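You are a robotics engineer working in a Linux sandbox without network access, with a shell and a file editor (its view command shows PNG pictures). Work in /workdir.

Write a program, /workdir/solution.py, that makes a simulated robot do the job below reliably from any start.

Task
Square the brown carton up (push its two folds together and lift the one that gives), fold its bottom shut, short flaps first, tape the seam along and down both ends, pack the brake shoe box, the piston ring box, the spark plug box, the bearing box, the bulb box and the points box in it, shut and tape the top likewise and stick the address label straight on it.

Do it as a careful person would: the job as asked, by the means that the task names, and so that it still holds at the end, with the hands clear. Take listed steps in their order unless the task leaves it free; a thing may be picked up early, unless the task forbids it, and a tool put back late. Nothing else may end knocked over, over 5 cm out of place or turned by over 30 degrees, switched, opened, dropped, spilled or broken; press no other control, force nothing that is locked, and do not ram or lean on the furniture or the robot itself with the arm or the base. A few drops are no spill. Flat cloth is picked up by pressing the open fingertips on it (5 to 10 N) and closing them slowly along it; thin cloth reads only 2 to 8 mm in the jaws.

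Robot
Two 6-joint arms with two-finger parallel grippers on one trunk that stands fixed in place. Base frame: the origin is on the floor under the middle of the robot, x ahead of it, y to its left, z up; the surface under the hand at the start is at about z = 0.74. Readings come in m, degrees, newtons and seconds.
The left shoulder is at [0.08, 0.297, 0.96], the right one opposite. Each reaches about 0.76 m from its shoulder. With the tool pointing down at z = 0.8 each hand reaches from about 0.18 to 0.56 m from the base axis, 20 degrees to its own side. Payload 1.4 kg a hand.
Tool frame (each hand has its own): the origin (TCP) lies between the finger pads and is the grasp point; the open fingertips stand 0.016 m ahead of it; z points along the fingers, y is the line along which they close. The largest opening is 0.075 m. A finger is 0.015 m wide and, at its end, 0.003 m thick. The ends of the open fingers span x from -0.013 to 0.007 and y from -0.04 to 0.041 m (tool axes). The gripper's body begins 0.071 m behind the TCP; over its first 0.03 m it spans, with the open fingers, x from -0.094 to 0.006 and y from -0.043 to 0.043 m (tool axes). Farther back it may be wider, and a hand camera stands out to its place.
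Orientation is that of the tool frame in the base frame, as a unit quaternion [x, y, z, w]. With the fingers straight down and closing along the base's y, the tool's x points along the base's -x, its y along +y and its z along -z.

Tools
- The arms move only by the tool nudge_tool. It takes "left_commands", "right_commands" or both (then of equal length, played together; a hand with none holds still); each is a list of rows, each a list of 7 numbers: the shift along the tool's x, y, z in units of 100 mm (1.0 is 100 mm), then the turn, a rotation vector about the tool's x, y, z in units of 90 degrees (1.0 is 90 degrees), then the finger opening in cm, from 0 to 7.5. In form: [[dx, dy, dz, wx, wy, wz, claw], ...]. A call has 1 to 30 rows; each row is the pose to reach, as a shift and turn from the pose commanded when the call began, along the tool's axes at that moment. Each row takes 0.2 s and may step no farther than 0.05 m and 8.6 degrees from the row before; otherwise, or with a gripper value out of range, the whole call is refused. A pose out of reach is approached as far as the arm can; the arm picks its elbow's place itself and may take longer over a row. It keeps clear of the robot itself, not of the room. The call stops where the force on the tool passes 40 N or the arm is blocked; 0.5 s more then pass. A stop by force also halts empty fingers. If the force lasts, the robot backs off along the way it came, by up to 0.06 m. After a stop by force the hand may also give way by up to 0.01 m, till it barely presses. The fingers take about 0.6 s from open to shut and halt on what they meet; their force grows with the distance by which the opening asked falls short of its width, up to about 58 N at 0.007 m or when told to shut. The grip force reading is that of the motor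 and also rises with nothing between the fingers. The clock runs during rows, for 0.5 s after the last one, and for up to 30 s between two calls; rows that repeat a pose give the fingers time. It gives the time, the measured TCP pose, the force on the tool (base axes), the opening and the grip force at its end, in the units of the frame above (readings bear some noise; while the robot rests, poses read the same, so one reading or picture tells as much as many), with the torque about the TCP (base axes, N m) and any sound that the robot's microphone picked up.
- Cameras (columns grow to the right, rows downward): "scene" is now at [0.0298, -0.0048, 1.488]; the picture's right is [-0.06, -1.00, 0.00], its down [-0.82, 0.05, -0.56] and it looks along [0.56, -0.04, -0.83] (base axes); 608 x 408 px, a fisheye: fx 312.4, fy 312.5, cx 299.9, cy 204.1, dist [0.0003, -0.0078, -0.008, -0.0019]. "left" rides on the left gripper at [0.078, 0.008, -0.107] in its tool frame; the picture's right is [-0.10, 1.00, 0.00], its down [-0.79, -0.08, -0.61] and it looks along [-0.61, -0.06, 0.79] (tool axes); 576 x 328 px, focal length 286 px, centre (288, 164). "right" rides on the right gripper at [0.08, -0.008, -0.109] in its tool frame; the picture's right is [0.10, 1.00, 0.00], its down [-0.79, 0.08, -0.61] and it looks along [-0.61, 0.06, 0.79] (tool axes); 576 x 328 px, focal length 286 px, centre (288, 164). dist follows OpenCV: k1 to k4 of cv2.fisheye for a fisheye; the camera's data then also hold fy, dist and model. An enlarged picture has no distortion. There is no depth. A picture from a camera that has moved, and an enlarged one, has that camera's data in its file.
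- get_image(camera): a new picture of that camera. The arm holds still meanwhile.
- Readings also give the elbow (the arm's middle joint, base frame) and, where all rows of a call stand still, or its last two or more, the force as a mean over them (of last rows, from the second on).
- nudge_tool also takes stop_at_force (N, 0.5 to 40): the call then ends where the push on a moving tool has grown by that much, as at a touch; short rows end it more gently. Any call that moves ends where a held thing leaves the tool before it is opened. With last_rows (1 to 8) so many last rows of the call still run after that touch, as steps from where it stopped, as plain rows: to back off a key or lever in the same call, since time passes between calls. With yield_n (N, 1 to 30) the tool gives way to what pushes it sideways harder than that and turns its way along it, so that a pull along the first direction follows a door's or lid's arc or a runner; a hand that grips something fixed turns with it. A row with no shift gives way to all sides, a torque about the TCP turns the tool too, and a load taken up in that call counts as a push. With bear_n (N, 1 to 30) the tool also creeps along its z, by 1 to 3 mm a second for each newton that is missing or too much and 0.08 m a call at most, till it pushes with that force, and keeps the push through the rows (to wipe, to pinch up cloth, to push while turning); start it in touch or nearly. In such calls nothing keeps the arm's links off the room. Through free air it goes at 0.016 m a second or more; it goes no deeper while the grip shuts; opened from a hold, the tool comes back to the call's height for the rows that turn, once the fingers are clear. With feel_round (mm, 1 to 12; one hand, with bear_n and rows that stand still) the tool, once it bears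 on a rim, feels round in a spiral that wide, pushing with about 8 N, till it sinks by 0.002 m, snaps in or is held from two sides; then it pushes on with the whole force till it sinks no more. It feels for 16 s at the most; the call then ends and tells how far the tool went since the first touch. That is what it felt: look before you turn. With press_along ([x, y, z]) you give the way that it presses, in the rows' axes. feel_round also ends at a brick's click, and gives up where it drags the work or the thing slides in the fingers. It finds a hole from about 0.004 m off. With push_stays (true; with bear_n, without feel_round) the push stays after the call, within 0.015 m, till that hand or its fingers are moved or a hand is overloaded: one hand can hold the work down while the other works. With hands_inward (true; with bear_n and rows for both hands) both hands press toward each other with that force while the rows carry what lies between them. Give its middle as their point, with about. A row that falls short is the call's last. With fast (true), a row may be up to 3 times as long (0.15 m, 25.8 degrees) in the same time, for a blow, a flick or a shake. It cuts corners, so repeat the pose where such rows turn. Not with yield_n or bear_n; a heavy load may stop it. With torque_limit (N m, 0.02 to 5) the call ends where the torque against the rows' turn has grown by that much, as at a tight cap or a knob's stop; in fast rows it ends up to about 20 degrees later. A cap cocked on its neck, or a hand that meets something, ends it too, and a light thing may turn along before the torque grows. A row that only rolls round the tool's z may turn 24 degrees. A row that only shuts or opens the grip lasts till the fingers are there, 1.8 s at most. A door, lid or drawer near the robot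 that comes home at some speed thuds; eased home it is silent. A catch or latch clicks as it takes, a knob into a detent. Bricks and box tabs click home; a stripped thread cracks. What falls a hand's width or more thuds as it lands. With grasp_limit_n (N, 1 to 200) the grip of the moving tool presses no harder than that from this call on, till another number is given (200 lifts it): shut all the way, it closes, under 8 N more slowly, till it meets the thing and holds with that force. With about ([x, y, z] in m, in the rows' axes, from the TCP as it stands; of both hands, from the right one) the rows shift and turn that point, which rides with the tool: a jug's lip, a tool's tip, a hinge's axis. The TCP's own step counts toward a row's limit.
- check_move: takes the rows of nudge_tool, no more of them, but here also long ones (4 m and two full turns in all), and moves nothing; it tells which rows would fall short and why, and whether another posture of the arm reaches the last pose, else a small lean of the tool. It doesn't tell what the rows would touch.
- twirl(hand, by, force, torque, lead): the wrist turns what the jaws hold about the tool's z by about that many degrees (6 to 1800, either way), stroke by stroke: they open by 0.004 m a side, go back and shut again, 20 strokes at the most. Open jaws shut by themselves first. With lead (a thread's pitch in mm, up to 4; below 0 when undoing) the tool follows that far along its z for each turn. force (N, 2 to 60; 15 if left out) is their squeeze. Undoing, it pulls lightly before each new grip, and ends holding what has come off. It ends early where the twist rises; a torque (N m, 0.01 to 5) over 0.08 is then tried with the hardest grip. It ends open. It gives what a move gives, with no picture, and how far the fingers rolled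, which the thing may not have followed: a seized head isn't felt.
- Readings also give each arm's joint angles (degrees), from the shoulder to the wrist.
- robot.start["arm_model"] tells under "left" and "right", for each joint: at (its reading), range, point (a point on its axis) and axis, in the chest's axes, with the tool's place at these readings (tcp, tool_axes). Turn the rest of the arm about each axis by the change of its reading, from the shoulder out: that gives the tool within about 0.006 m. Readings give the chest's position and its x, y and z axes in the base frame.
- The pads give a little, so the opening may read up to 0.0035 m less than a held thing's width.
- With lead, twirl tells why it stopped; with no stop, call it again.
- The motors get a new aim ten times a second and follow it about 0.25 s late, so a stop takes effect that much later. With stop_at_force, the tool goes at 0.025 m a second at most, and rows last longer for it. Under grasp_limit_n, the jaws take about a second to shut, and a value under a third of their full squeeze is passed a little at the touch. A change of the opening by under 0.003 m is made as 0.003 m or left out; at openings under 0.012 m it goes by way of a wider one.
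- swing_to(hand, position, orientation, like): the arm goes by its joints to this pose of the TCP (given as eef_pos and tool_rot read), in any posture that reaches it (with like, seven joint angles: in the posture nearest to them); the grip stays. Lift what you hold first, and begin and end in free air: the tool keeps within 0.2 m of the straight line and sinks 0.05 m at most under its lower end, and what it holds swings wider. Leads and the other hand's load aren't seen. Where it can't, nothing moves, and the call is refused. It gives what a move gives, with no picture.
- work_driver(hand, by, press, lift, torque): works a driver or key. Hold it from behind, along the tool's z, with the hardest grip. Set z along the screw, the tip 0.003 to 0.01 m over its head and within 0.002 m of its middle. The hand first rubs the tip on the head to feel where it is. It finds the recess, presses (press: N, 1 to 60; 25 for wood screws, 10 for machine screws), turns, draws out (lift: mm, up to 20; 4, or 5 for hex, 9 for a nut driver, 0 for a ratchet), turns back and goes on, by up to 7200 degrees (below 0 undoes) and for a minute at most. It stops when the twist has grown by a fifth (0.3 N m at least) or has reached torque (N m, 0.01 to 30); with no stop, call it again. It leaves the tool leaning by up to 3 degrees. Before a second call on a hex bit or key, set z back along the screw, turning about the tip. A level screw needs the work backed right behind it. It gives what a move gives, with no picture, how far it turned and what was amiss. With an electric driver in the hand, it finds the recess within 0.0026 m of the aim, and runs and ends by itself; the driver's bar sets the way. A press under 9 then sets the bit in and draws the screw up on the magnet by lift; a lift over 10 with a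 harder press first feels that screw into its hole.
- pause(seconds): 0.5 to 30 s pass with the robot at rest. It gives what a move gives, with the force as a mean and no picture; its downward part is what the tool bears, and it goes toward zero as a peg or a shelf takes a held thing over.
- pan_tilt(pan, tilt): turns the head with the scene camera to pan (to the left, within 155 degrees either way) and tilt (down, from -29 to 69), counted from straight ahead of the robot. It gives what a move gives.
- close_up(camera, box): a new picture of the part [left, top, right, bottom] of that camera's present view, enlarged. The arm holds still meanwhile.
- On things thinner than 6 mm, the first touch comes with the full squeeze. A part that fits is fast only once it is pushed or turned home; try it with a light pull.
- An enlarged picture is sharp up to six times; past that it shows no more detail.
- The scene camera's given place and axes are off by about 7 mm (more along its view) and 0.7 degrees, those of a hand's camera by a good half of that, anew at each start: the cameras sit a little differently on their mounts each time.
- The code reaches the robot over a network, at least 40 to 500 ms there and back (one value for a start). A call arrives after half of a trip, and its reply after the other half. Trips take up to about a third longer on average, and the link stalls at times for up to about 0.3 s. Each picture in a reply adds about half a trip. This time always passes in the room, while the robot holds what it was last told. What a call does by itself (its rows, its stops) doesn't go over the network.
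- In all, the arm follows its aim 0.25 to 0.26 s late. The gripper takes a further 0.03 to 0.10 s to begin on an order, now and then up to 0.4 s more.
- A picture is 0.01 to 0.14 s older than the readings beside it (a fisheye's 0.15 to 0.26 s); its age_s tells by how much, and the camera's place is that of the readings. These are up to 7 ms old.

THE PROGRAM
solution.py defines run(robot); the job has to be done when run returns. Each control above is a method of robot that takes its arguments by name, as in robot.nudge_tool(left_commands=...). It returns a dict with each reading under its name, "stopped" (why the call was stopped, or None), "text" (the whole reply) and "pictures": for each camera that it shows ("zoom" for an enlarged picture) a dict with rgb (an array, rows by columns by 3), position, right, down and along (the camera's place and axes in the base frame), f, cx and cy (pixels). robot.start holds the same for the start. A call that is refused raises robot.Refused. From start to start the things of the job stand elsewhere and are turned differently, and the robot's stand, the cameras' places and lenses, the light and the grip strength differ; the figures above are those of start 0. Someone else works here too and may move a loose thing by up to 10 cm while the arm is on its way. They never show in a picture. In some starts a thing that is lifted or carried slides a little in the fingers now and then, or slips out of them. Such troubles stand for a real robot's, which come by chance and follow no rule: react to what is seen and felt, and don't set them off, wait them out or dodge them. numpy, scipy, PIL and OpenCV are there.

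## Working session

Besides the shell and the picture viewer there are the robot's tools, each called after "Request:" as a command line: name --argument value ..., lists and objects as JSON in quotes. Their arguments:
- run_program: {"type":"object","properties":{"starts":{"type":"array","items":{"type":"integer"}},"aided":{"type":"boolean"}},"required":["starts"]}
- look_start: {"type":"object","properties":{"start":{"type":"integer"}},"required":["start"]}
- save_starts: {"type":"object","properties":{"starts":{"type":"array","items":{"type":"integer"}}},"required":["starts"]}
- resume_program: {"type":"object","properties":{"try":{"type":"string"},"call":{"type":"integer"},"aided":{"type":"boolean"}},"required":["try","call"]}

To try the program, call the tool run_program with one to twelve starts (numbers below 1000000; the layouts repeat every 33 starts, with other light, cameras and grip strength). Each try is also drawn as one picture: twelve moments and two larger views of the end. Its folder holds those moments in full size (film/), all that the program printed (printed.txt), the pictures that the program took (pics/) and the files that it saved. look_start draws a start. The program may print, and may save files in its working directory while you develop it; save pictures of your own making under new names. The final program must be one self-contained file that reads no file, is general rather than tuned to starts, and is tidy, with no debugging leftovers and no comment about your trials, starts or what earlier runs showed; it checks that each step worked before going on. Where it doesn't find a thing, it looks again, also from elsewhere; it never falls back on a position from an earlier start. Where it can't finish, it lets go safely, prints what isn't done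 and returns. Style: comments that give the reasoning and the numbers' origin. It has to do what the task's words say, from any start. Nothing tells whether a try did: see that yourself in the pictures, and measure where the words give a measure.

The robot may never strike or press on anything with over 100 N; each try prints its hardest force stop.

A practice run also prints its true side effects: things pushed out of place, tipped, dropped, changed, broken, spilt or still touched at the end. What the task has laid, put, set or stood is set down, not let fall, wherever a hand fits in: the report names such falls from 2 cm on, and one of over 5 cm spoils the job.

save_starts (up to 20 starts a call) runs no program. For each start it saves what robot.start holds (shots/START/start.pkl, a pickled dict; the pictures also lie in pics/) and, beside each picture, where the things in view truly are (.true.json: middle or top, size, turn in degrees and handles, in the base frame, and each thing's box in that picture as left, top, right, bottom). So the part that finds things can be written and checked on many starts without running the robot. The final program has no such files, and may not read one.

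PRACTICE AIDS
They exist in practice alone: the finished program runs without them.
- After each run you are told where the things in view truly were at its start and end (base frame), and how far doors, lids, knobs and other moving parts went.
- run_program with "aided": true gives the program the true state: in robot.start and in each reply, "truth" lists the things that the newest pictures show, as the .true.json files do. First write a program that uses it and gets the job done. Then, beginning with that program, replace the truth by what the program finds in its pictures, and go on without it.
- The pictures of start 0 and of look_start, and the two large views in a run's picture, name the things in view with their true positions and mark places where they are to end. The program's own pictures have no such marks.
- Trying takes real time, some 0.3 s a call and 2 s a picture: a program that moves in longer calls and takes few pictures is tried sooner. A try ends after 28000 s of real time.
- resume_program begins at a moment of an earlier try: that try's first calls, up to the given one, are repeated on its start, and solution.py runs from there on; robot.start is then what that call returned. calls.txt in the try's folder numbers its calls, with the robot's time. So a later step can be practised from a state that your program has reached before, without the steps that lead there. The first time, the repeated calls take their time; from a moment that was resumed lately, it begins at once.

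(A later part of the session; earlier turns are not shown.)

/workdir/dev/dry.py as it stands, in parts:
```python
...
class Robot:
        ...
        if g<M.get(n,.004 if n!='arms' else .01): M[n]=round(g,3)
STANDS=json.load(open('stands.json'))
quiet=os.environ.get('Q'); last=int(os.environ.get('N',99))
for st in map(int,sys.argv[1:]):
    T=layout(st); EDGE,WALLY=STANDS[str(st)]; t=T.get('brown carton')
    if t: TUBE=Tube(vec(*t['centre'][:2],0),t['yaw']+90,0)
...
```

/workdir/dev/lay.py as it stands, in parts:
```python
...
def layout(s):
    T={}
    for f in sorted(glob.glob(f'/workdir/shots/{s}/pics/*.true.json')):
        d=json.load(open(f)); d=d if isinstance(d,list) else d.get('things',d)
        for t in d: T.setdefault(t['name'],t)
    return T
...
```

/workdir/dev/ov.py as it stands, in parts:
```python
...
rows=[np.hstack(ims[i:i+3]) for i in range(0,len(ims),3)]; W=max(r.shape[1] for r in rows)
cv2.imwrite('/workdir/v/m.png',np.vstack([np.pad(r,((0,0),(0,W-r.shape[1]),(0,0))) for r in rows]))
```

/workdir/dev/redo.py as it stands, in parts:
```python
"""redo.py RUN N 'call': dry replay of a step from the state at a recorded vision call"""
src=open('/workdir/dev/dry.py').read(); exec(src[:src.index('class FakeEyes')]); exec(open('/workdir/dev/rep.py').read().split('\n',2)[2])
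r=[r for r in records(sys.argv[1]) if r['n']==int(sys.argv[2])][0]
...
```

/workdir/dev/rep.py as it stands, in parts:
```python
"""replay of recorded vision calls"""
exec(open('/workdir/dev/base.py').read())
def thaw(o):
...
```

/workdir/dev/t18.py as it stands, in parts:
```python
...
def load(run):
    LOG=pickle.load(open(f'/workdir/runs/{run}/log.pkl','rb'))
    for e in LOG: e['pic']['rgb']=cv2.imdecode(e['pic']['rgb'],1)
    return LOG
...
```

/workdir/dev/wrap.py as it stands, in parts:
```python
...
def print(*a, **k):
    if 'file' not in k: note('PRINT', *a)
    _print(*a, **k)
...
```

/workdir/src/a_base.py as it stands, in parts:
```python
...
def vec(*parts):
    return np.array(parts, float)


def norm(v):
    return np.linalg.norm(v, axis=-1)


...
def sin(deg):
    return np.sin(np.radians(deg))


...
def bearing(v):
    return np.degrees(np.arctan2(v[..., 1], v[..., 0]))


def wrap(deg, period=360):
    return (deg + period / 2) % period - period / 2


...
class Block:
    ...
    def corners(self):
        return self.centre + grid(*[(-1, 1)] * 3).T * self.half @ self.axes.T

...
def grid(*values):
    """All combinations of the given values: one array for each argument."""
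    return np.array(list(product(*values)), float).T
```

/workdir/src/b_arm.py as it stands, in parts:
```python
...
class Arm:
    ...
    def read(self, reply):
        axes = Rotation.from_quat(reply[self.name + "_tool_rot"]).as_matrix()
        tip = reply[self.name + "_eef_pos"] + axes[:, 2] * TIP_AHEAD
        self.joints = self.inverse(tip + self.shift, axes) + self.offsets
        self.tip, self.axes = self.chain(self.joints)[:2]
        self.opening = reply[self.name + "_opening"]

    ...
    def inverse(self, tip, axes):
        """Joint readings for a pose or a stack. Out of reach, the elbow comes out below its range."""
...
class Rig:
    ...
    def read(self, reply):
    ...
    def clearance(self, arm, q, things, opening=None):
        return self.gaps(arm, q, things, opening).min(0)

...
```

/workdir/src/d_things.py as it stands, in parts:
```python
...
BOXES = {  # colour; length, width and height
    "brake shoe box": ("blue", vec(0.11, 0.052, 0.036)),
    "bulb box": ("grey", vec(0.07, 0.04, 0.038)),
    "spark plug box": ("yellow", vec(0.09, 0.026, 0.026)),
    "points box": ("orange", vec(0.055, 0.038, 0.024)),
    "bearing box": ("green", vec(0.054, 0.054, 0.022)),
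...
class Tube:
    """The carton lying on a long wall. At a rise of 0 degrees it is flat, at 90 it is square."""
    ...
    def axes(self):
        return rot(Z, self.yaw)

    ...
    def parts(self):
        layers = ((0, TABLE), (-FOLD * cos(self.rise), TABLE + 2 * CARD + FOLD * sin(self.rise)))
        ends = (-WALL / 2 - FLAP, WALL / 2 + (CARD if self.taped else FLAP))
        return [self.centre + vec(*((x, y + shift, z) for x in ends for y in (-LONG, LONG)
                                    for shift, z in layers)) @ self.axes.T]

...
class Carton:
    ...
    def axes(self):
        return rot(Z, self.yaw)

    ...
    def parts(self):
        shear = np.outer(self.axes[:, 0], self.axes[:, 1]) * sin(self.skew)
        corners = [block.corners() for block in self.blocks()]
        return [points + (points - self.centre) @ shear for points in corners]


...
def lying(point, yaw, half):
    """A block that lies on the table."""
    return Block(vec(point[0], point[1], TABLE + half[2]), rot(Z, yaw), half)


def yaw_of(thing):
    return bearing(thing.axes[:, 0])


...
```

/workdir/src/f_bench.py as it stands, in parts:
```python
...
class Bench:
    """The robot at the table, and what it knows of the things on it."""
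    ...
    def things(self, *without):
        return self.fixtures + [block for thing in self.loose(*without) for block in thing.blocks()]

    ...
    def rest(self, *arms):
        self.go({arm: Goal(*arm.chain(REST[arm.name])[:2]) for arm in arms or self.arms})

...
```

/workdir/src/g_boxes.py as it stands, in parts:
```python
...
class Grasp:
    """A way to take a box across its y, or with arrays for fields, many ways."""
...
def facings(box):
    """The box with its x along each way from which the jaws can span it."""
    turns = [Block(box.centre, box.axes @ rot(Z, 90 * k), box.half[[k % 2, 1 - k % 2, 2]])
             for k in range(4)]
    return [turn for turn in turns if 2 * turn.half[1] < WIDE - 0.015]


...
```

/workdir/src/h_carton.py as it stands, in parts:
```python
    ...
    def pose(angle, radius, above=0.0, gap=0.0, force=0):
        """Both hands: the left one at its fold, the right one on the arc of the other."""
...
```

View /workdir/runs/081_start0/film.png

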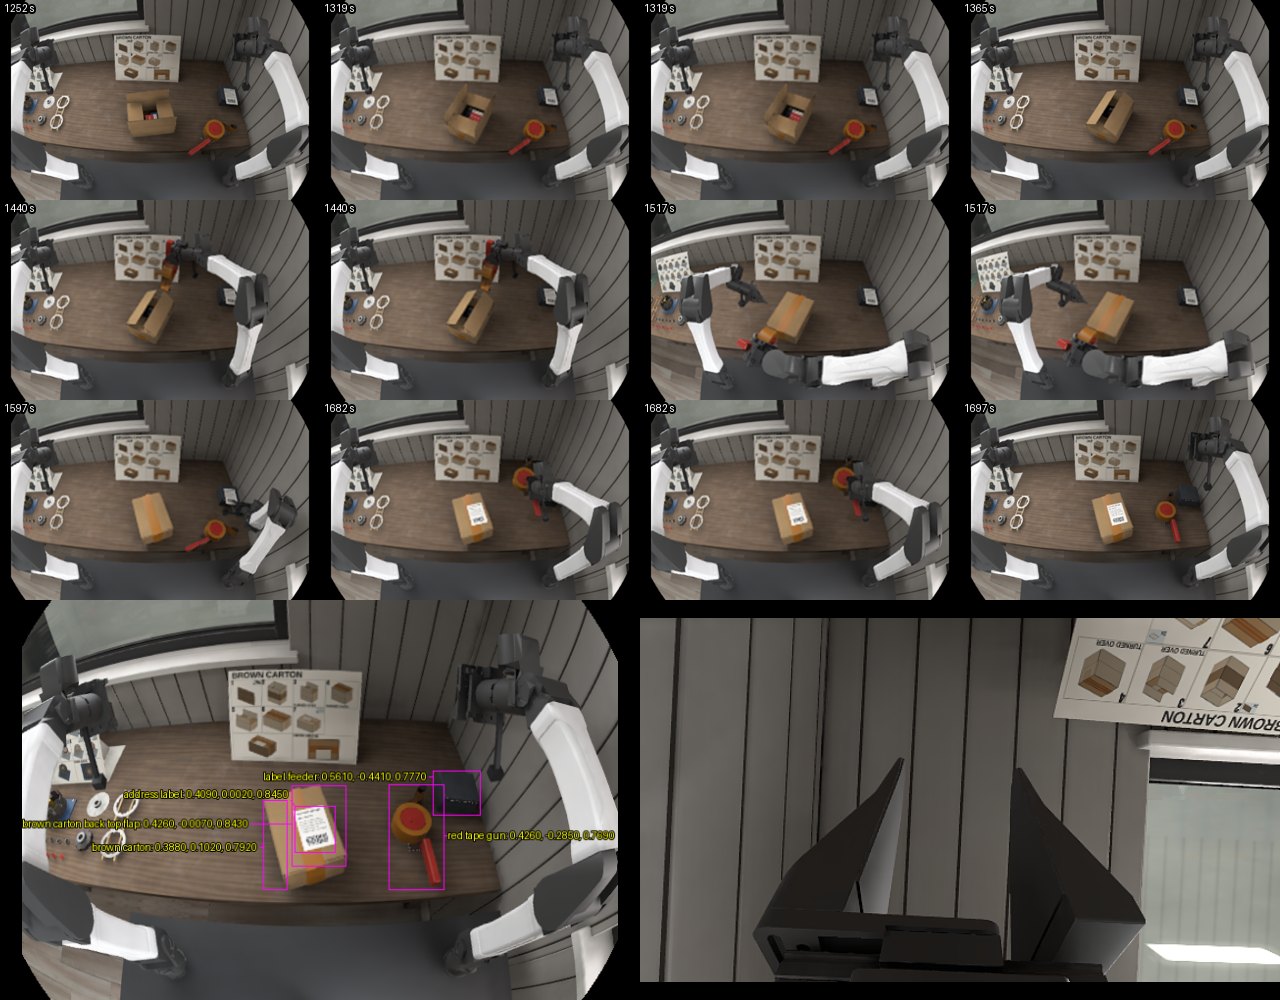

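```bash
cd /workdir; dev/l 081 808 852 | sed 's/ o21.8//; s/! heard//' | cut -d' ' -f1,3- | paste -sd'|' | sed 's/0\.\([0-9][0-9]\)/.\1/g'; T=1 dev/l 081 866 922 | sed 's/ [flrb]tf=[0-9]*//g' | cut -c1-130; ls runs/081_start0/*.jpg | xargs -n1 basename | tr '\n' ' '; cat /tmp/dry2.txt | cut -c1-180 | grep -v "making\|packing"
```

```text
808 l [.359 .058 .927] e[0 0 1] r1 o74.9 |809 carton Carton [.413 .03 63.75 2.812 52.5 90. 51.25 80.] T[.483 .17 .792] y64 t90 btf=51 ftf=51 ltf=90 rtf=89|810 l [.356 .061 .848] e[-3 3 2] r1 F10 o74.5 |811 l [.358 .064 .846] e[-1 7 0] r2 F13 o36.3 |812 r [.545 -.034 .786] e[1 2 -7] r1 |813 r [.53 -.029 .79] e[2 -1 -3] r1 |814 : rip|814 r [.518 -.023 .791] e[-7 4 -2] r2 F5 |815 : rip|815 r [.519 -.024 .823] e[1 -1 -5] r0 F4 |816 r [.519 -.024 .828] e[2 -1 -4] r0 F3 |817 r [.52 -.024 .834] e[2 -1 -2] r1 F3 |818 r [.519 -.024 .84] e[2 -1 0] r1 F3 |819 r [.516 -.019 .849] e[-2 4 5] r1 F3 |820 r [.497 -.01 .854] e[-20 13 6] r4 F3 |821 r [.485 -.005 .854] e[-11 7 0] r3 F3 |822 : rip|822 r [.484 -.006 .853] e[0 0 -1] r1 F4 |823 r [.48 -.005 .853] e[5 -3 -1] r1 F4 |824 : rip|824 r [.448 .012 .853] e[4 -3 -1] r1 F4 |825 : rip|825 r [.415 .03 .854] e[3 -1 0] r1 F4 |826 l [.318 .077 .883] e[3 -3 -3] r1 o35.5 |827 l [.351 .15 .881] e[0 -2 -5] r0 |829 l [.412 .096 .845] e[2 5 -1] r2 F16 |830 : rip|830 r [.399 .036 .853] e[-1 -1 -1] r1 F4 |831 : rip|831 r [.385 .044 .853] e[-1 0 0] r1 F4 |832 : rip|832 r [.371 .051 .852] e[-1 0 -1] r1 F4 |833 r [.354 .054 .851] e[-5 -4 -1] r1 F4 |834 : rip|834 r [.346 .062 .85] e[0 -2 -1] r1 F4 |835 : rip|835 r [.332 .071 .849] e[0 0 -1] r1 F4 |836 r [.328 .073 .849] e[1 -1 0] r1 F3 |837 r [.324 .074 .849] e[1 -3 0] r1 F3 |838 r [.319 .077 .849] e[1 -2 0] r1 F3 |839 r [.315 .08 .849] e[1 -1 0] r1 F3 |840 r [.307 .085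 .847] e[-2 2 -2] r1 F3 |841 r [.297 .086 .834] e[-7 1 -15] r2 F3 |842 r [0.3 .095 .829] e[2 6 2] r0 |843 : rip|843 r [.305 .09 .83] e[6 1 3] r1 F4 |844 r [.305 .089 .82] e[2 2 7] r1 F5 |845 : rip|845 r [.305 .088 .805] e[2 2 4] r1 F5 |846 : rip|846 r [.304 .088 .79] e[1 2 1] r1 F5 |847 r [0.3 .09 .784] e[0 2 -1] r1 |848 r [.281 .092 .779] e[0 -5 -11] r1 |849 r [.264 .102 .788] e[0 -4 -8] r1 |850 r [.246 .115 .798] e[0 -1 -4] r1 |851 r [.228 .124 .805] e[0 0 -3] r1 |852 : snap|852 r [.209 .134 .813] e[-1 1 -1] r0 
866 1541.9 carton Carton [0.413 0.03 63. 2.812 90. 90. 90. 90.] T[0.483 0.17 0.792] y64 t90
869 1553.2 l [0.416 0.148 0.807] e[-1 1 -1] r1 r [0.41 -0.088 0.809] e[2 0 1] r0 | T[0.483 0.17 0.792] y64 t90
870 1554.2 l [0.416 0.148 0.807] e[-1 1 -1] r1 r [0.409 -0.088 0.809] e[0 0 1] r0 | T[0.483 0.17 0.792] y64 t90
871 1554.2 carton Carton [0.413 0.03 63. 2.812 90. 90. 90. 90.] T[0.483 0.17 0.792] y64 t90
872 1558.0 l [0.367 0.115 0.802] e[-3 -1 -6] r1 F2 r [0.45 -0.057 0.81] e[-2 -1 2] r0 F2 | T[0.428 0.182 0.792] y84 t90
873 1560.0 l [0.373 0.144 0.811] e[0 -2 3] r1 r [0.451 -0.082 0.805] e[2 4 -3] r1 | T[0.426 0.183 0.792] y85 t90
875 1564.4 carton Carton [0.411 0.029 85.25 3.375 90. 90. 90. 90.] T[0.426 0.183 0.792] y85 t90
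877 1571.1 l [0.371 0.14 0.806] e[0 1 -2] r1 r [0.454 -0.082 0.809] e[2 -1 1] r1 | T[0.426 0.183 0.792] y85 t90
878 1572.1 l [0.37 0.14 0.806] e[0 1 -2] r1 r [0.455 -0.081 0.809] e[2 0 1] r1 | T[0.426 0.183 0.792] y85 t90
879 1573.1 l [0.369 0.139 0.805] e[-1 0 -3] r1 r [0.453 -0.081 0.808] e[1 0 0] r1 | T[0.426 0.183 0.792] y85 t90
880 1574.0 l [0.369 0.139 0.805] e[-1 0 -3] r1 r [0.452 -0.082 0.807] e[-1 0 -1] r1 | T[0.426 0.183 0.792] y85 t90
881 1574.0 carton Carton [0.411 0.029 85.25 3.375 90. 90. 90. 90.] T[0.426 0.183 0.792] y85 t90
882 1577.8 l [0.336 0.093 0.809] e[-5 -3 1] r1 F2 r [0.477 -0.035 0.81] e[-3 1 2] r1 F2 | T[0.367 0.177 0.792] y106 t90
883 1579.8 l [0.334 0.123 0.808] e[1 -2 0] r1 r [0.483 -0.062 0.805] e[-4 3 -3] r0 | T[0.367 0.177 0.792] y106 t90
885 1585.0 carton Carton [0.407 0.028 106.5 3. 90. 90. 90. 90.] T[0.367 0.177 0.792] y106 t90
885 1585.0 > take_label
886 1585.0 label [0.533 -0.443 0.815] y-6 err [-2. -5. 0.] -0
888 1592.2 r [0.445 -0.432 0.815] e[-3 2 0] r0 o30.0 
889 1593.1 r [0.449 -0.434 0.817] e[0 0 2] r0 o30.0 
890 1594.1 r [0.448 -0.433 0.814] e[-1 0 -1] r0 o30.0 
891 1596.1 r [0.493 -0.442 0.819] e[1 -3 4] r1 o21.8 
892 1597.1 r [0.492 -0.439 0.814] e[-1 -1 -1] r0 o21.8 
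893 1599.7 r [0.498 -0.441 0.825] e[5 -2 10] r4 
894 1604.3 r [0.398 -0.429 0.932] e[4 -1 -3] r1 
896 1608.4 carton Carton [0.408 0.029 106.5 1.875 90. 90. 90. 90.] T[0.367 0.177 0.792] y106 t90
898 1614.0 r [0.391 -0.005 0.938] e[-1 0 0] r0 | T[0.367 0.177 0.792] y106 t90
899 1614.0 carton Carton [0.407 0.03 106.5 2.25 90. 90. 90. 90.] T[0.367 0.177 0.792] y106 t90
900 1619.2 r [0.372 -0.01 0.857] e[4 2 4] r1 | T[0.367 0.177 0.792] y106 t90
902 1626.2 l [0.45 0.017 0.847] e[0 5 1] r1 F5 | T[0.367 0.176 0.792] y106 t90
903 1628.0 r [0.371 -0.011 0.856] e[4 1 3] r1 o10.5 | T[0.367 0.176 0.792] y106 t90
904 1630.2 r [0.337 -0.02 0.856] e[3 3 -1] r1 o10.5 | T[0.367 0.176 0.792] y106 t90
905 1632.2 r [0.273 -0.038 0.891] e[1 3 -2] r4 o10.5 | T[0.367 0.176 0.792] y106 t90
907 1638.2 l [0.447 0.016 0.851] e[-2 4 -12] r1 | T[0.367 0.176 0.792] y106 t90
908 1640.8 l [0.415 0.007 0.847] e[0 5 1] r1 F6 | T[0.367 0.176 0.792] y106 t90
909 1642.2 l [0.413 0.006 0.851] e[-3 4 -12] r1 | T[0.367 0.176 0.792] y106 t90
910 1644.8 l [0.377 -0.005 0.847] e[0 4 1] r1 F6 | T[0.367 0.176 0.792] y106 t90
911 1646.1 l [0.375 -0.005 0.854] e[-2 4 -9] r1 | T[0.367 0.176 0.792] y106 t90
912 1647.1 l [0.376 -0.007 0.894] e[-1 3 -9] r1 | T[0.367 0.176 0.792] y106 t90
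914 1652.0 label [0.404 0.001 0.847] y15 err [-5. -1. 2.] -0
916 1652.0 carton Carton [0.407 0.027 106.75 2.438 90. 90. 90. 90.] T[0.367 0.176 0.792] y106 t90
916 1652.0 ===== 14 putting the tape gun back real 680
917 1652.0 gun [0.315 -0.282 0.769] y-68 err [-4. -5. 0.] 0
917 1652.0 > move_gun
917 1652.0 > take_gun False
919 1658.6 gun None
921 1662.8 gun [0.314 -0.282 0.769] y-68 err [-5. -5. 0.] 0
o769_carton.jpg o770_gun.jpg o772_gun.jpg o774_gun.jpg o790_gun.jpg o792_gun.jpg o794_gun.jpg o802_carton.jpg o806_held.jpg o809_carton.jpg o865_carton.jpg o866_carton.jpg o871_carton.jpg o875_carton.jpg o881_carton.jpg o885_carton.jpg o886_label.jpg o896_carton.jpg o899_carton.jpg o914_label.jpg o916_carton.jpg o917_gun.jpg o919_gun.jpg o921_gun.jpg o938_gun.jpg == start 0 0.243 -0.533
   squaring the carton  {'rgun': -0.003, 'lean': (2, 'right', [0.44, 0.13, 0.85], 'miss 0')}
   folding the long bottom flaps  {'arms': 0.005}
   taping the bottom  {} >0.34,-0.33 >0.34,-0.33
   folding the long top flaps  {'arms': 0.005}
   taping the top  {} >0.34,-0.33
The label is not straight.
   sticking on the label  {'lean': (9, 'right', [0.28, -0.03, 0.89], 'miss 0')}
   putting the tape gun back  {} >0.49,-0.30
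== start 1 0.293 -0.633
   folding the long bottom flaps  {'arms': 0.005}
   taping the bottom  {} >0.38,-0.33 >0.38,-0.33
   folding the long top flaps  {'arms': 0.005}
   taping the top  {} >0.38,-0.33
The label is not straight.
   sticking on the label  {'rgun': 0.004, 'lean': (6, 'right', [0.27, -0.04, 0.89], 'miss 0')}
   putting the tape gun back  {} >0.54,-0.40
== start 3 0.243 -0.633
   folding the long bottom flaps  {'arms': 0.005}
   taping the bottom  {} >0.33,-0.44 >0.33,-0.44
   folding the long top flaps  {'arms': 0.005}
   taping the top  {} >0.33,-0.44
The label is not straight.
   sticking on the label  {'lean': (12, 'right', [0.27, -0.04, 0.89], 'miss 0')}
   putting the tape gun back  {} >0.49,-0.40
== start 6 0.243 -0.583
   squaring the carton  {'rgun': -0.003}
   folding the long bottom flaps  {'arms': 0.005}
   taping the bottom  {} >0.33,-0.41 >0.33,-0.41
   folding the long top flaps  {'arms': 0.005}
   taping the top  {} >0.33,-0.41
The label is not straight.
   sticking on the label  {'lean': (9, 'right', [0.28, -0.03, 0.89], 'miss 0')}
   putting the tape gun back  {} >0.49,-0.35
== start 7 0.343 -0.583
   squaring the carton  {'rgun': 0.003, 'lean': (3, 'right', [0.47, 0.08, 0.86], 'miss 0')}
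   folding the long bottom flaps  {'arms': 0.005}
   taping the bottom  {} >0.43,-0.35 >0.43,-0.35
   folding the long top flaps  {'arms': 0.005}
   taping the top  {} >0.43,-0.35
The label is not straight.
   sticking on the label  {'lean': (8, 'right', [0.31, -0.04, 0.89], 'miss 0')}
   putting the tape gun back  {} >0.59,-0.35
== start 9 0.243 -0.483
   squaring the carton  {'rgun': -0.003, 'lean': (9, 'right', [0.44, 0.18, 0.85], 'miss 0')}
   folding the long bottom flaps  {'arms': 0.005}
   taping the bottom  {} >0.38,-0.28 >0.38,-0.28
   folding the long top flaps  {'arms': 0.005}
   taping the top  {} >0.38,-0.28
   sticking on the label  {'rfeeder': 0.004, 'lean': (22, 'right', [0.27, -0.04, 0.89], 'miss 0')}
   putting the tape gun back  {} >0.49,-0.25
== start 10 0.293 -0.483
   squaring the carton  {'rgun': 0.002, 'lean': (9, 'right', [0.44, 0.18, 0.85], 'miss 0')}
   folding the long bottom flaps  {'arms': 0.005}
   taping the bottom  {} >0.45,-0.26 >0.45,-0.26
   folding the long top flaps  {'arms': 0.005}
   taping the top  {} >0.45,-0.26
The label is not straight.
   sticking on the label  {'lean': (6, 'right', [0.27, -0.04, 0.89], 'miss 0')}
   putting the tape gun back  {} >0.54,-0.25
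== start 13 0.243 -0.583
   squaring the carton  {'rgun': -0.003}
   folding the long bottom flaps  {'arms': 0.005}
   taping the bottom  {} >0.33,-0.41 >0.33,-0.41
   folding the long top flaps  {'arms': 0.005}
   taping the top  {} >0.33,-0.41
The label is not straight.
   sticking on the label  {'lean': (9, 'right', [0.28, -0.03, 0.89], 'miss 0')}
   putting the tape gun back  {} >0.49,-0.35
```

```bash
cd /workdir/runs; for d in $(ls -d 0[4-6]* | tail -n 32); do echo $d $(stat -c %y $d/film.png 2>/dev/null | cut -c9-19) $(grep -h "real" $d/printed.txt 2>/dev/null | tail -n 1 | cut -c1-50); done
```

```text
043_start6 01 00:00:00
044_start6 01 00:00:00
045_start6 01 00:00:00
046_start6 01 00:00:00
047_start0 01 00:00:00
047_start20 01 00:00:00
047_start4 01 00:00:00
047_start6 01 00:00:00
048_start0 01 00:00:00
048_start20 01 00:00:00
048_start4 01 00:00:00
049_start6 01 00:00:00 calls 220 t 348.1 real 419
050_start6 01 00:00:00
051_start6 01 00:00:00
052_start6 01 00:00:00
053_start6 01 00:00:00
054_start2 01 00:00:00 calls 135 t 171.3 real 221
055_start2 01 00:00:00 calls 123 t 199.0 real 214
056_start2 01 00:00:00 calls 126 t 196.0 real 161
057_start0 01 00:00:00 calls 299 t 399.8 real 528
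058_start0 01 00:00:00 calls 295 t 329.4 real 336
059_start0 01 00:00:00 calls 324 t 369.6 real 162
060_start0 01 00:00:00 calls 380 t 546.5 real 298
061_start0 01 00:00:00 calls 318 t 417.3 real 234
062_start0 01 00:00:00 calls 346 t 487.1 real 295
063_start0 01 00:00:00 calls 324 t 422.2 real 45
064_start0 01 00:00:00 calls 341 t 458.8 real 88
065_start0 01 00:00:00 calls 313 t 427.0 real 40
066_start0 01 00:00:00 calls 343 t 435.9 real 82
067_start0 01 00:00:00 calls 354 t 453.9 real 114
068_start0 01 00:00:00 calls 345 t 434.2 real 83
069_start0 01 00:00:00 calls 342 t 555.7 real 193
```

```bash
cd /workdir/dev; grep -B1 "STUCK\|TROUBLE\|TURN" /tmp/dry1.txt | cut -c1-420; cat lay.py | head -30
```

```text
the piston ring box can't be got at; trying again
   making room TROUBLE the piston ring box can't be got at ['l:bul(-2,35)', '>0.41,0.38', 'l:spa(-2,40)', '>0.40,0.45', 'l:bea(18,22)', '>0.49,0.41', 'STUCK pis', 'STUCK pis', 'STUCK pis', 'STUCK pis']
--
the piston ring box can't be got at; trying again
   making room TROUBLE the piston ring box can't be got at ['l:poi(-2,22)', '>0.38,0.43', 'l:spa(14,40)', '>0.53,0.50', 'STUCK pis', 'STUCK pis', 'STUCK pis', 'STUCK pis']
== start 5 0.293 -0.583
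   making room TROUBLE there is no good place for the piston ring box ['l:bul(-2,35)', '>0.36,0.30', 'l:pis(46,14)', '>0.47,0.30', 'STUCK pis', 'TURN bul', 'STUCK pis', 'TURN bul', 'STUCK pis', 'TURN bul', 'STUCK pis', 'TURN bul', 'STUCK pis', 'TURN bul', 'STUCK pis', 'TURN bul', 'STUCK pis', 'TURN bul', 'STUCK pis', 'TURN bul', 'STUCK pis', 'TURN bul', 'STUCK pis', 'TURN bul', 'STUCK pis', 'TURN bul', 'STUCK pis', '
--
   taping the bottom  {'arms': 0.008} >0.45,-0.26 >0.45,-0.26
   packing the boxes  {'lean': (11, 'left', [0.36, 0.1, 0.96], 'miss 0'), 'lspa': -0.011} l:bra(10,26) l:bul(10,20) l:poi(20,18) TURN spa l:spa(42,40) >0.42,0.38 l:spa(20,22) l:bea(34,22) >0.42,0.38 l:bea(0,20) l:pis(0,20)
--
   taping the bottom  {'arms': 0.008} >0.38,-0.33 >0.38,-0.33
   packing the boxes  {'lean': (11, 'left', [0.36, 0.1, 0.96], 'miss 0'), 'lbra': -0.015} l:poi(20,18) l:bul(10,20) l:spa(20,22) TURN bra l:bra(42,40) >0.45,0.32 l:bra(10,26) l:bea(0,20) l:pis(0,20)
--
   taping the bottom  {'arms': 0.008} >0.33,-0.41 >0.33,-0.41
   packing the boxes  {'lean': (11, 'left', [0.36, 0.1, 0.96], 'miss 0'), 'lspa': -0.011} l:bul(10,20) l:bra(10,26) l:poi(20,18) TURN spa l:spa(42,40) >0.43,0.43 l:spa(20,22) l:bea(0,20) l:pis(0,20)
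--
   taping the bottom  {'arms': 0.008} >0.46,-0.30 >0.46,-0.30
   packing the boxes  {'lean': (13, 'left', [0.39, 0.1, 0.96], 'miss 0'), 'lspa': -0.01} l:bul(10,20) l:poi(20,18) l:bra(58,40,l-7,s0) >0.43,0.33 l:bra(10,26) TURN spa l:spa(54,40,l7,s0) >0.41,0.36 l:spa(20,22) l:bea(0,20) l:pis(0,20)
--
the points box can't be got at; trying again
   making room TROUBLE the points box can't be got at ['l:spa(-2,40)', '>0.42,0.38', 'l:bea(2,22)', '>0.47,0.32', 'r:pis(38,22)', '>0.44,0.23', 'STUCK pis', 'l:bul(38,35)', '>0.68,0.38', 'l:pis(-2,22)', '>0.38,0.30', 'STUCK poi', 'l:bra(26,40)', '>0.56,0.36', 'STUCK poi', 'STUCK poi', 'STUCK poi', 'STUCK poi']
import json,glob,numpy as np
def layout(s):
    T={}
    for f in sorted(glob.glob(f'/workdir/shots/{s}/pics/*.true.json')):
        d=json.load(open(f)); d=d if isinstance(d,list) else d.get('things',d)
        for t in d: T.setdefault(t['name'],t)
    return T
if __name__=='__main__':
    import pprint
    T=layout(0); 
    for n in T: print(n,{k:v for k,v in T[n].items() if k!='name'})
```

```bash
cd /workdir/dev; cat > /tmp/q.py <<'E'
exec(open('/workdir/dev/base.py').read())
sys.path.insert(0,'/workdir/dev')
from lay import layout
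ST=json.load(open('stands.json'))
ims=[]
for st in map(int,sys.argv[1:]):
    T=layout(st); e,w=ST[str(st)]; im=np.full((440,440,3),255,np.uint8)
    def px(p): p=np.array(p); return np.int32(np.stack([(0.7-p[...,1])*500,(1.0-p[...,0])*500],-1))
    cv2.line(im,px([e,.7]).tolist(),px([e,-.2]).tolist(),(0,0,0))
    for b in ((.06,.3),(.06,-.3)):
        for r in (.5,.6,.7): cv2.circle(im,px(b).tolist(),int(r*500),(220,220,220))
    for n in BOXES:
        b=lying(T[n]['centre'],T[n]['yaw'],BOXES[n][1]/2); cv2.polylines(im,[cv2.convexHull(px(b.corners()))],True,(0,0,200)); cv2.putText(im,n[:3],px(b.centre).tolist(),0,.4,(0,0,0))
    t=T.get('brown carton'); tb=Tube(vec(*t['centre'][:2],0),t['yaw']+90,0); cv2.polylines(im,[cv2.convexHull(px(tb.parts()[0]))],True,(0,100,200))
    cv2.polylines(im,[cv2.convexHull(px(lying((e+.22,w+1.18),0,vec(.18,.1,.025)).corners()))],True,(100,100,100))
    cv2.polylines(im,[cv2.convexHull(px(lying((e+.6,w+.55),0,vec(.1,.2,.025)).corners()))],True,(100,200,100))
    cv2.putText(im,str(st),(5,15),0,.6,(0,0,0)); ims.append(im)
    print(st,e,w,{n[:3]:(np.round(T[n]['centre'][:2],2).tolist(),int(T[n]['yaw']),round(norm(vec(*T[n]['centre'][:2])-(.06,.3)),2)) for n in BOXES})
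cv2.imwrite('/workdir/v/m.png',np.vstack([np.hstack(ims[:2]),np.hstack(ims[2:])]))
E
python /tmp/q.py 2 4 5 32 | sed 's/np.float64//g'
```

```text
2 0.343 -0.533 {'bra': ([0.73, 0.26], 60, (0.67)), 'bul': ([0.47, 0.19], 166, (0.43)), 'spa': ([0.49, 0.28], 49, (0.43)), 'poi': ([0.68, 0.4], -51, (0.63)), 'bea': ([0.59, 0.18], -28, (0.54)), 'pis': ([0.75, 0.06], 79, (0.73))}Traceback (most recent call last):
  File "/tmp/q.py", line 14, in <module>
    t=T.get('brown carton'); tb=Tube(vec(*t['centre'][:2],0),t['yaw']+90,0); cv2.polylines(im,[cv2.convexHull(px(tb.parts()[0]))],True,(0,100,200))
                                          ~^^^^^^^^^^
TypeError: 'NoneType' object is not subscriptable
```

View /workdir/v/m.png

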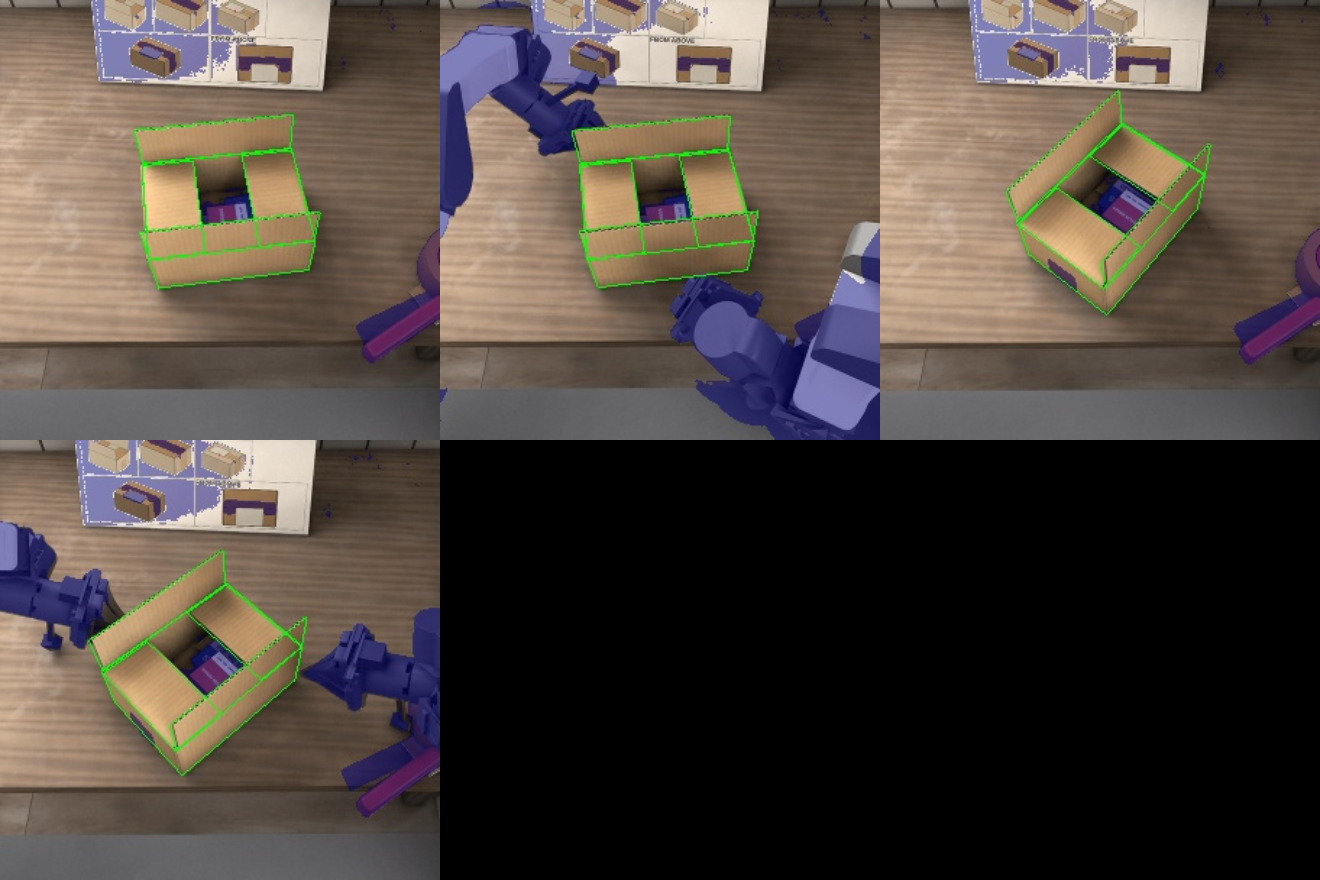

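```bash
cd /workdir/dev; sed -i "s/t=T.get('brown carton');/t=T.get('brown carton',dict(centre=[e+.18,w+.56],yaw=-90));/" /tmp/q.py; cp /tmp/q.py plan.py; python plan.py 2 4 5 32 | sed 's/np.float64//g'
```

```text
2 0.343 -0.533 {'bra': ([0.73, 0.26], 60, (0.67)), 'bul': ([0.47, 0.19], 166, (0.43)), 'spa': ([0.49, 0.28], 49, (0.43)), 'poi': ([0.68, 0.4], -51, (0.63)), 'bea': ([0.59, 0.18], -28, (0.54)), 'pis': ([0.75, 0.06], 79, (0.73))}
4 0.343 -0.433 {'bra': ([0.72, 0.49], 98, (0.69)), 'bul': ([0.42, 0.5], -20, (0.41)), 'spa': ([0.58, 0.33], 83, (0.52)), 'poi': ([0.41, 0.42], 125, (0.38)), 'bea': ([0.69, 0.35], -96, (0.63)), 'pis': ([0.72, 0.0], 22, (0.72))}
5 0.293 -0.583 {'bra': ([0.63, 0.4], 78, (0.58)), 'bul': ([0.34, 0.28], -109, (0.28)), 'spa': ([0.46, 0.37], 19, (0.4)), 'poi': ([0.64, 0.24], 132, (0.58)), 'bea': ([0.36, 0.4], -19, (0.32)), 'pis': ([0.7, 0.11], 132, (0.67))}
32 0.293 -0.633 {'bra': ([0.61, 0.33], -61, (0.55)), 'bul': ([0.37, 0.29], -136, (0.31)), 'spa': ([0.41, 0.15], -25, (0.38)), 'poi': ([0.78, 0.19], 78, (0.73)), 'bea': ([0.53, 0.17], 140, (0.49)), 'pis': ([0.66, -0.04], 110, (0.69))}
```

View /workdir/v/m.png

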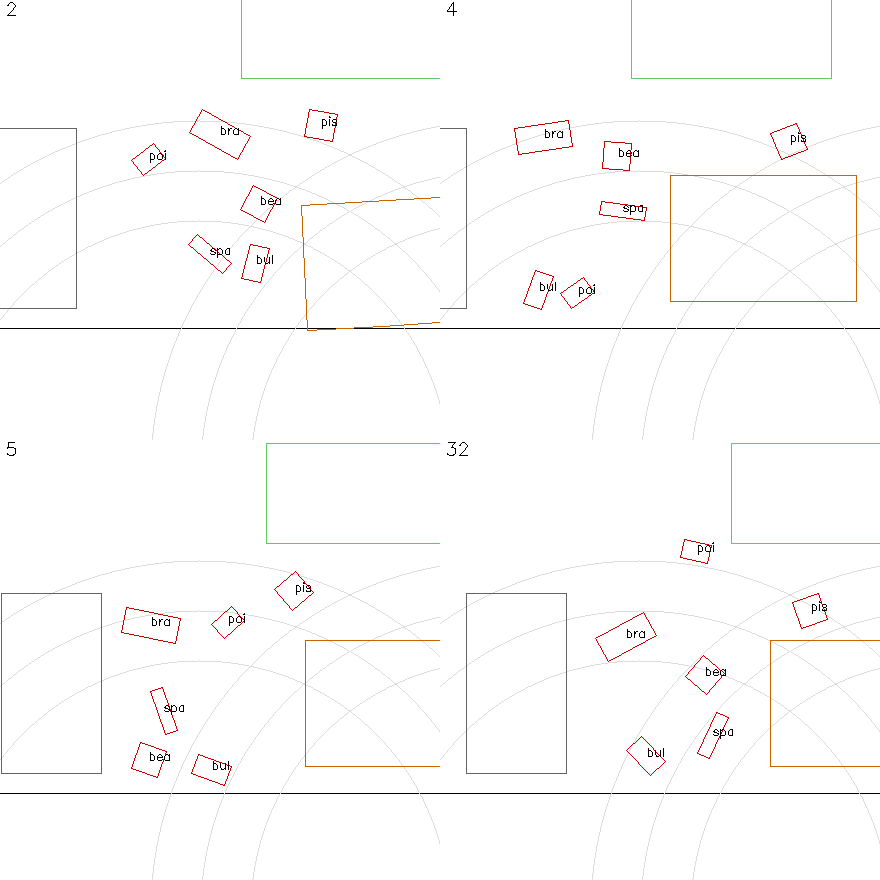

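```bash
cd /workdir/dev; cat > /tmp/q.py <<'E'
src=open('/workdir/dev/dry.py').read(); exec(src[:src.index('for st in map(int')])
for st,name in ((2,'piston ring box'),(4,'piston ring box'),(32,'points box')):
    T=layout(st); EDGE,WALLY=STANDS[str(st)]
    robot=Robot(); robot.hook=lambda C:0; bench=Bench(robot); bench.fixtures.append(bench.eyes.card); bench.rest()
    box=lying(T[name]['centre'],T[name]['yaw'],BOXES[name][1]/2)
    for arm,f in product(bench.arms,facings(box)):
        if f.axes[0,0]<0.2: continue
        for inset in (0.005,0.007,0.009,0.012):
            tilt,h,lean,skew=grid(range(46,66,1),np.arange(0.008,2*box.half[2]-0.003,0.002),(-16,-7,0,7,16),(-30,-20,-10,0,10,20,30))
            g=Grasp(f,tilt,inset,h,lean,skew); q=arm.inverse(*g.pose()); ok=(q[:,2]>20)&(h+g.jaws/2*abs(sin(lean))<2*box.half[2]-0.004)
            if not ok.any(): continue
            c=np.full(len(q),-1.); c[ok]=bench.rig.clearance(arm,q[ok],bench.things(),g.jaws)
            m=np.where(c>0.002,q[:,2]-0.1*abs(skew)-.1*abs(lean),-99); k=m.argmax()
            if m[k]>0: print(st,arm.name,'askew %.0f'%wrap(yaw_of(f)-bearing(box.centre-arm.base)),inset,'tilt',tilt[k],'h',round(h[k],3),'lean',lean[k],'skew',skew[k],q[k].round(),round(c[k],4))
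E
python /tmp/q.py
```

```text
Traceback (most recent call last):
  File "/tmp/q.py", line 1, in <module>
    src=open('/workdir/dev/dry.py').read(); exec(src[:src.index('for st in map(int')])
                                            ~~~~^^^^^^^^^^^^^^^^^^^^^^^^^^^^^^^^^^^^^^
  File "<string>", line 2, in <module>
ModuleNotFoundError: No module named 'lay'
```

```bash
cd /workdir/dev; PYTHONPATH=. python /tmp/q.py
```

```text
Traceback (most recent call last):
  File "/tmp/q.py", line 1, in <module>
    src=open('/workdir/dev/dry.py').read(); exec(src[:src.index('for st in map(int')])
                                            ~~~~^^^^^^^^^^^^^^^^^^^^^^^^^^^^^^^^^^^^^^
  File "<string>", line 1, in <module>
  File "<string>", line 3, in <module>
  File "SRC", line 12, in <module>
    c=np.full(len(q),-1.); c[ok]=bench.rig.clearance(arm,q[ok],bench.things(),g.jaws)
    
ModuleNotFoundError: No module named 'cv2'
```

```bash
cd /workdir/dev; cp /tmp/q.py q.py; python q.py
```

```text
Traceback (most recent call last):
  File "/workdir/dev/q.py", line 4, in <module>
    robot=Robot(); robot.hook=lambda C:0; bench=Bench(robot); bench.fixtures.append(bench.eyes.card); bench.rest()
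                                                                                                      ~~~~~~~~~~^^
  File "SRC", line 1118, in rest
  File "SRC", line 1115, in go
  File "SRC", line 472, in travel
  File "SRC", line 460, in way
  File "<string>", line 64, in solve
NameError: name 'M' is not defined
```

```bash
cd /workdir/dev; sed -i '1a M={}; NOTE=[]' q.py; python q.py
```

```text
2 left askew 8 0.005 tilt 56.0 h 0.012 lean 0.0 skew -10.0 [19. 79. 42.  2. 89. -1.] 0.0044
2 left askew 8 0.007 tilt 56.0 h 0.012 lean 0.0 skew -10.0 [19. 80. 40.  3. 89. -1.] 0.0044
2 left askew 8 0.009 tilt 56.0 h 0.012 lean 0.0 skew -10.0 [19. 81. 38.  4. 89. -1.] 0.0044
2 left askew 8 0.012 tilt 56.0 h 0.012 lean 0.0 skew -10.0 [19. 83. 35.  6. 89. -1.] 0.0044
4 left askew 46 0.005 tilt 56.0 h 0.012 lean 0.0 skew -30.0 [ 30.  83.  35.   8. 108.  12.] 0.0044
4 left askew 46 0.007 tilt 56.0 h 0.012 lean 0.0 skew -30.0 [ 29.  83.  34.   9. 108.  12.] 0.0044
4 left askew 46 0.009 tilt 56.0 h 0.012 lean 0.0 skew -30.0 [ 29.  84.  32.  10. 107.  12.] 0.0044
4 left askew 46 0.012 tilt 56.0 h 0.012 lean 0.0 skew -30.0 [ 29.  85.  29.  11. 107.  12.] 0.0044
4 left askew -44 0.005 tilt 56.0 h 0.012 lean 0.0 skew 30.0 [ 20.  81.  39.   6.  75. -10.] 0.0044
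4 left askew -44 0.007 tilt 56.0 h 0.012 lean 0.0 skew 30.0 [ 20.  81.  37.   6.  75. -10.] 0.0044
4 left askew -44 0.009 tilt 56.0 h 0.012 lean 0.0 skew 30.0 [ 20.  82.  36.   7.  75. -10.] 0.0044
4 left askew -44 0.012 tilt 56.0 h 0.012 lean 0.0 skew 30.0 [ 20.  83.  34.   8.  76. -10.] 0.0044
4 right askew -3 0.005 tilt 56.0 h 0.012 lean 0.0 skew 0.0 [25. 77. 48. -1. 93.  2.] 0.0044
4 right askew -3 0.007 tilt 56.0 h 0.012 lean 0.0 skew 0.0 [25. 77. 47.  0. 93.  2.] 0.0044
4 right askew -3 0.009 tilt 56.0 h 0.012 lean 0.0 skew 0.0 [25. 78. 45.  1. 93.  2.] 0.0044
4 right askew -3 0.012 tilt 56.0 h 0.012 lean 0.0 skew 0.0 [25. 79. 42.  2. 93.  2.] 0.0044
32 left askew -3 0.005 tilt 58.0 h 0.018 lean 0.0 skew 0.0 [ 8. 79. 44. -0. 87. -2.] 0.0047
32 left askew -3 0.007 tilt 58.0 h 0.018 lean 0.0 skew 0.0 [ 8. 80. 42.  1. 87. -2.] 0.0047
32 left askew -3 0.009 tilt 58.0 h 0.018 lean 0.0 skew 0.0 [ 8. 80. 40.  2. 87. -2.] 0.0047
32 left askew -3 0.012 tilt 58.0 h 0.018 lean 0.0 skew 0.0 [ 8. 82. 37.  3. 87. -2.] 0.0047
```

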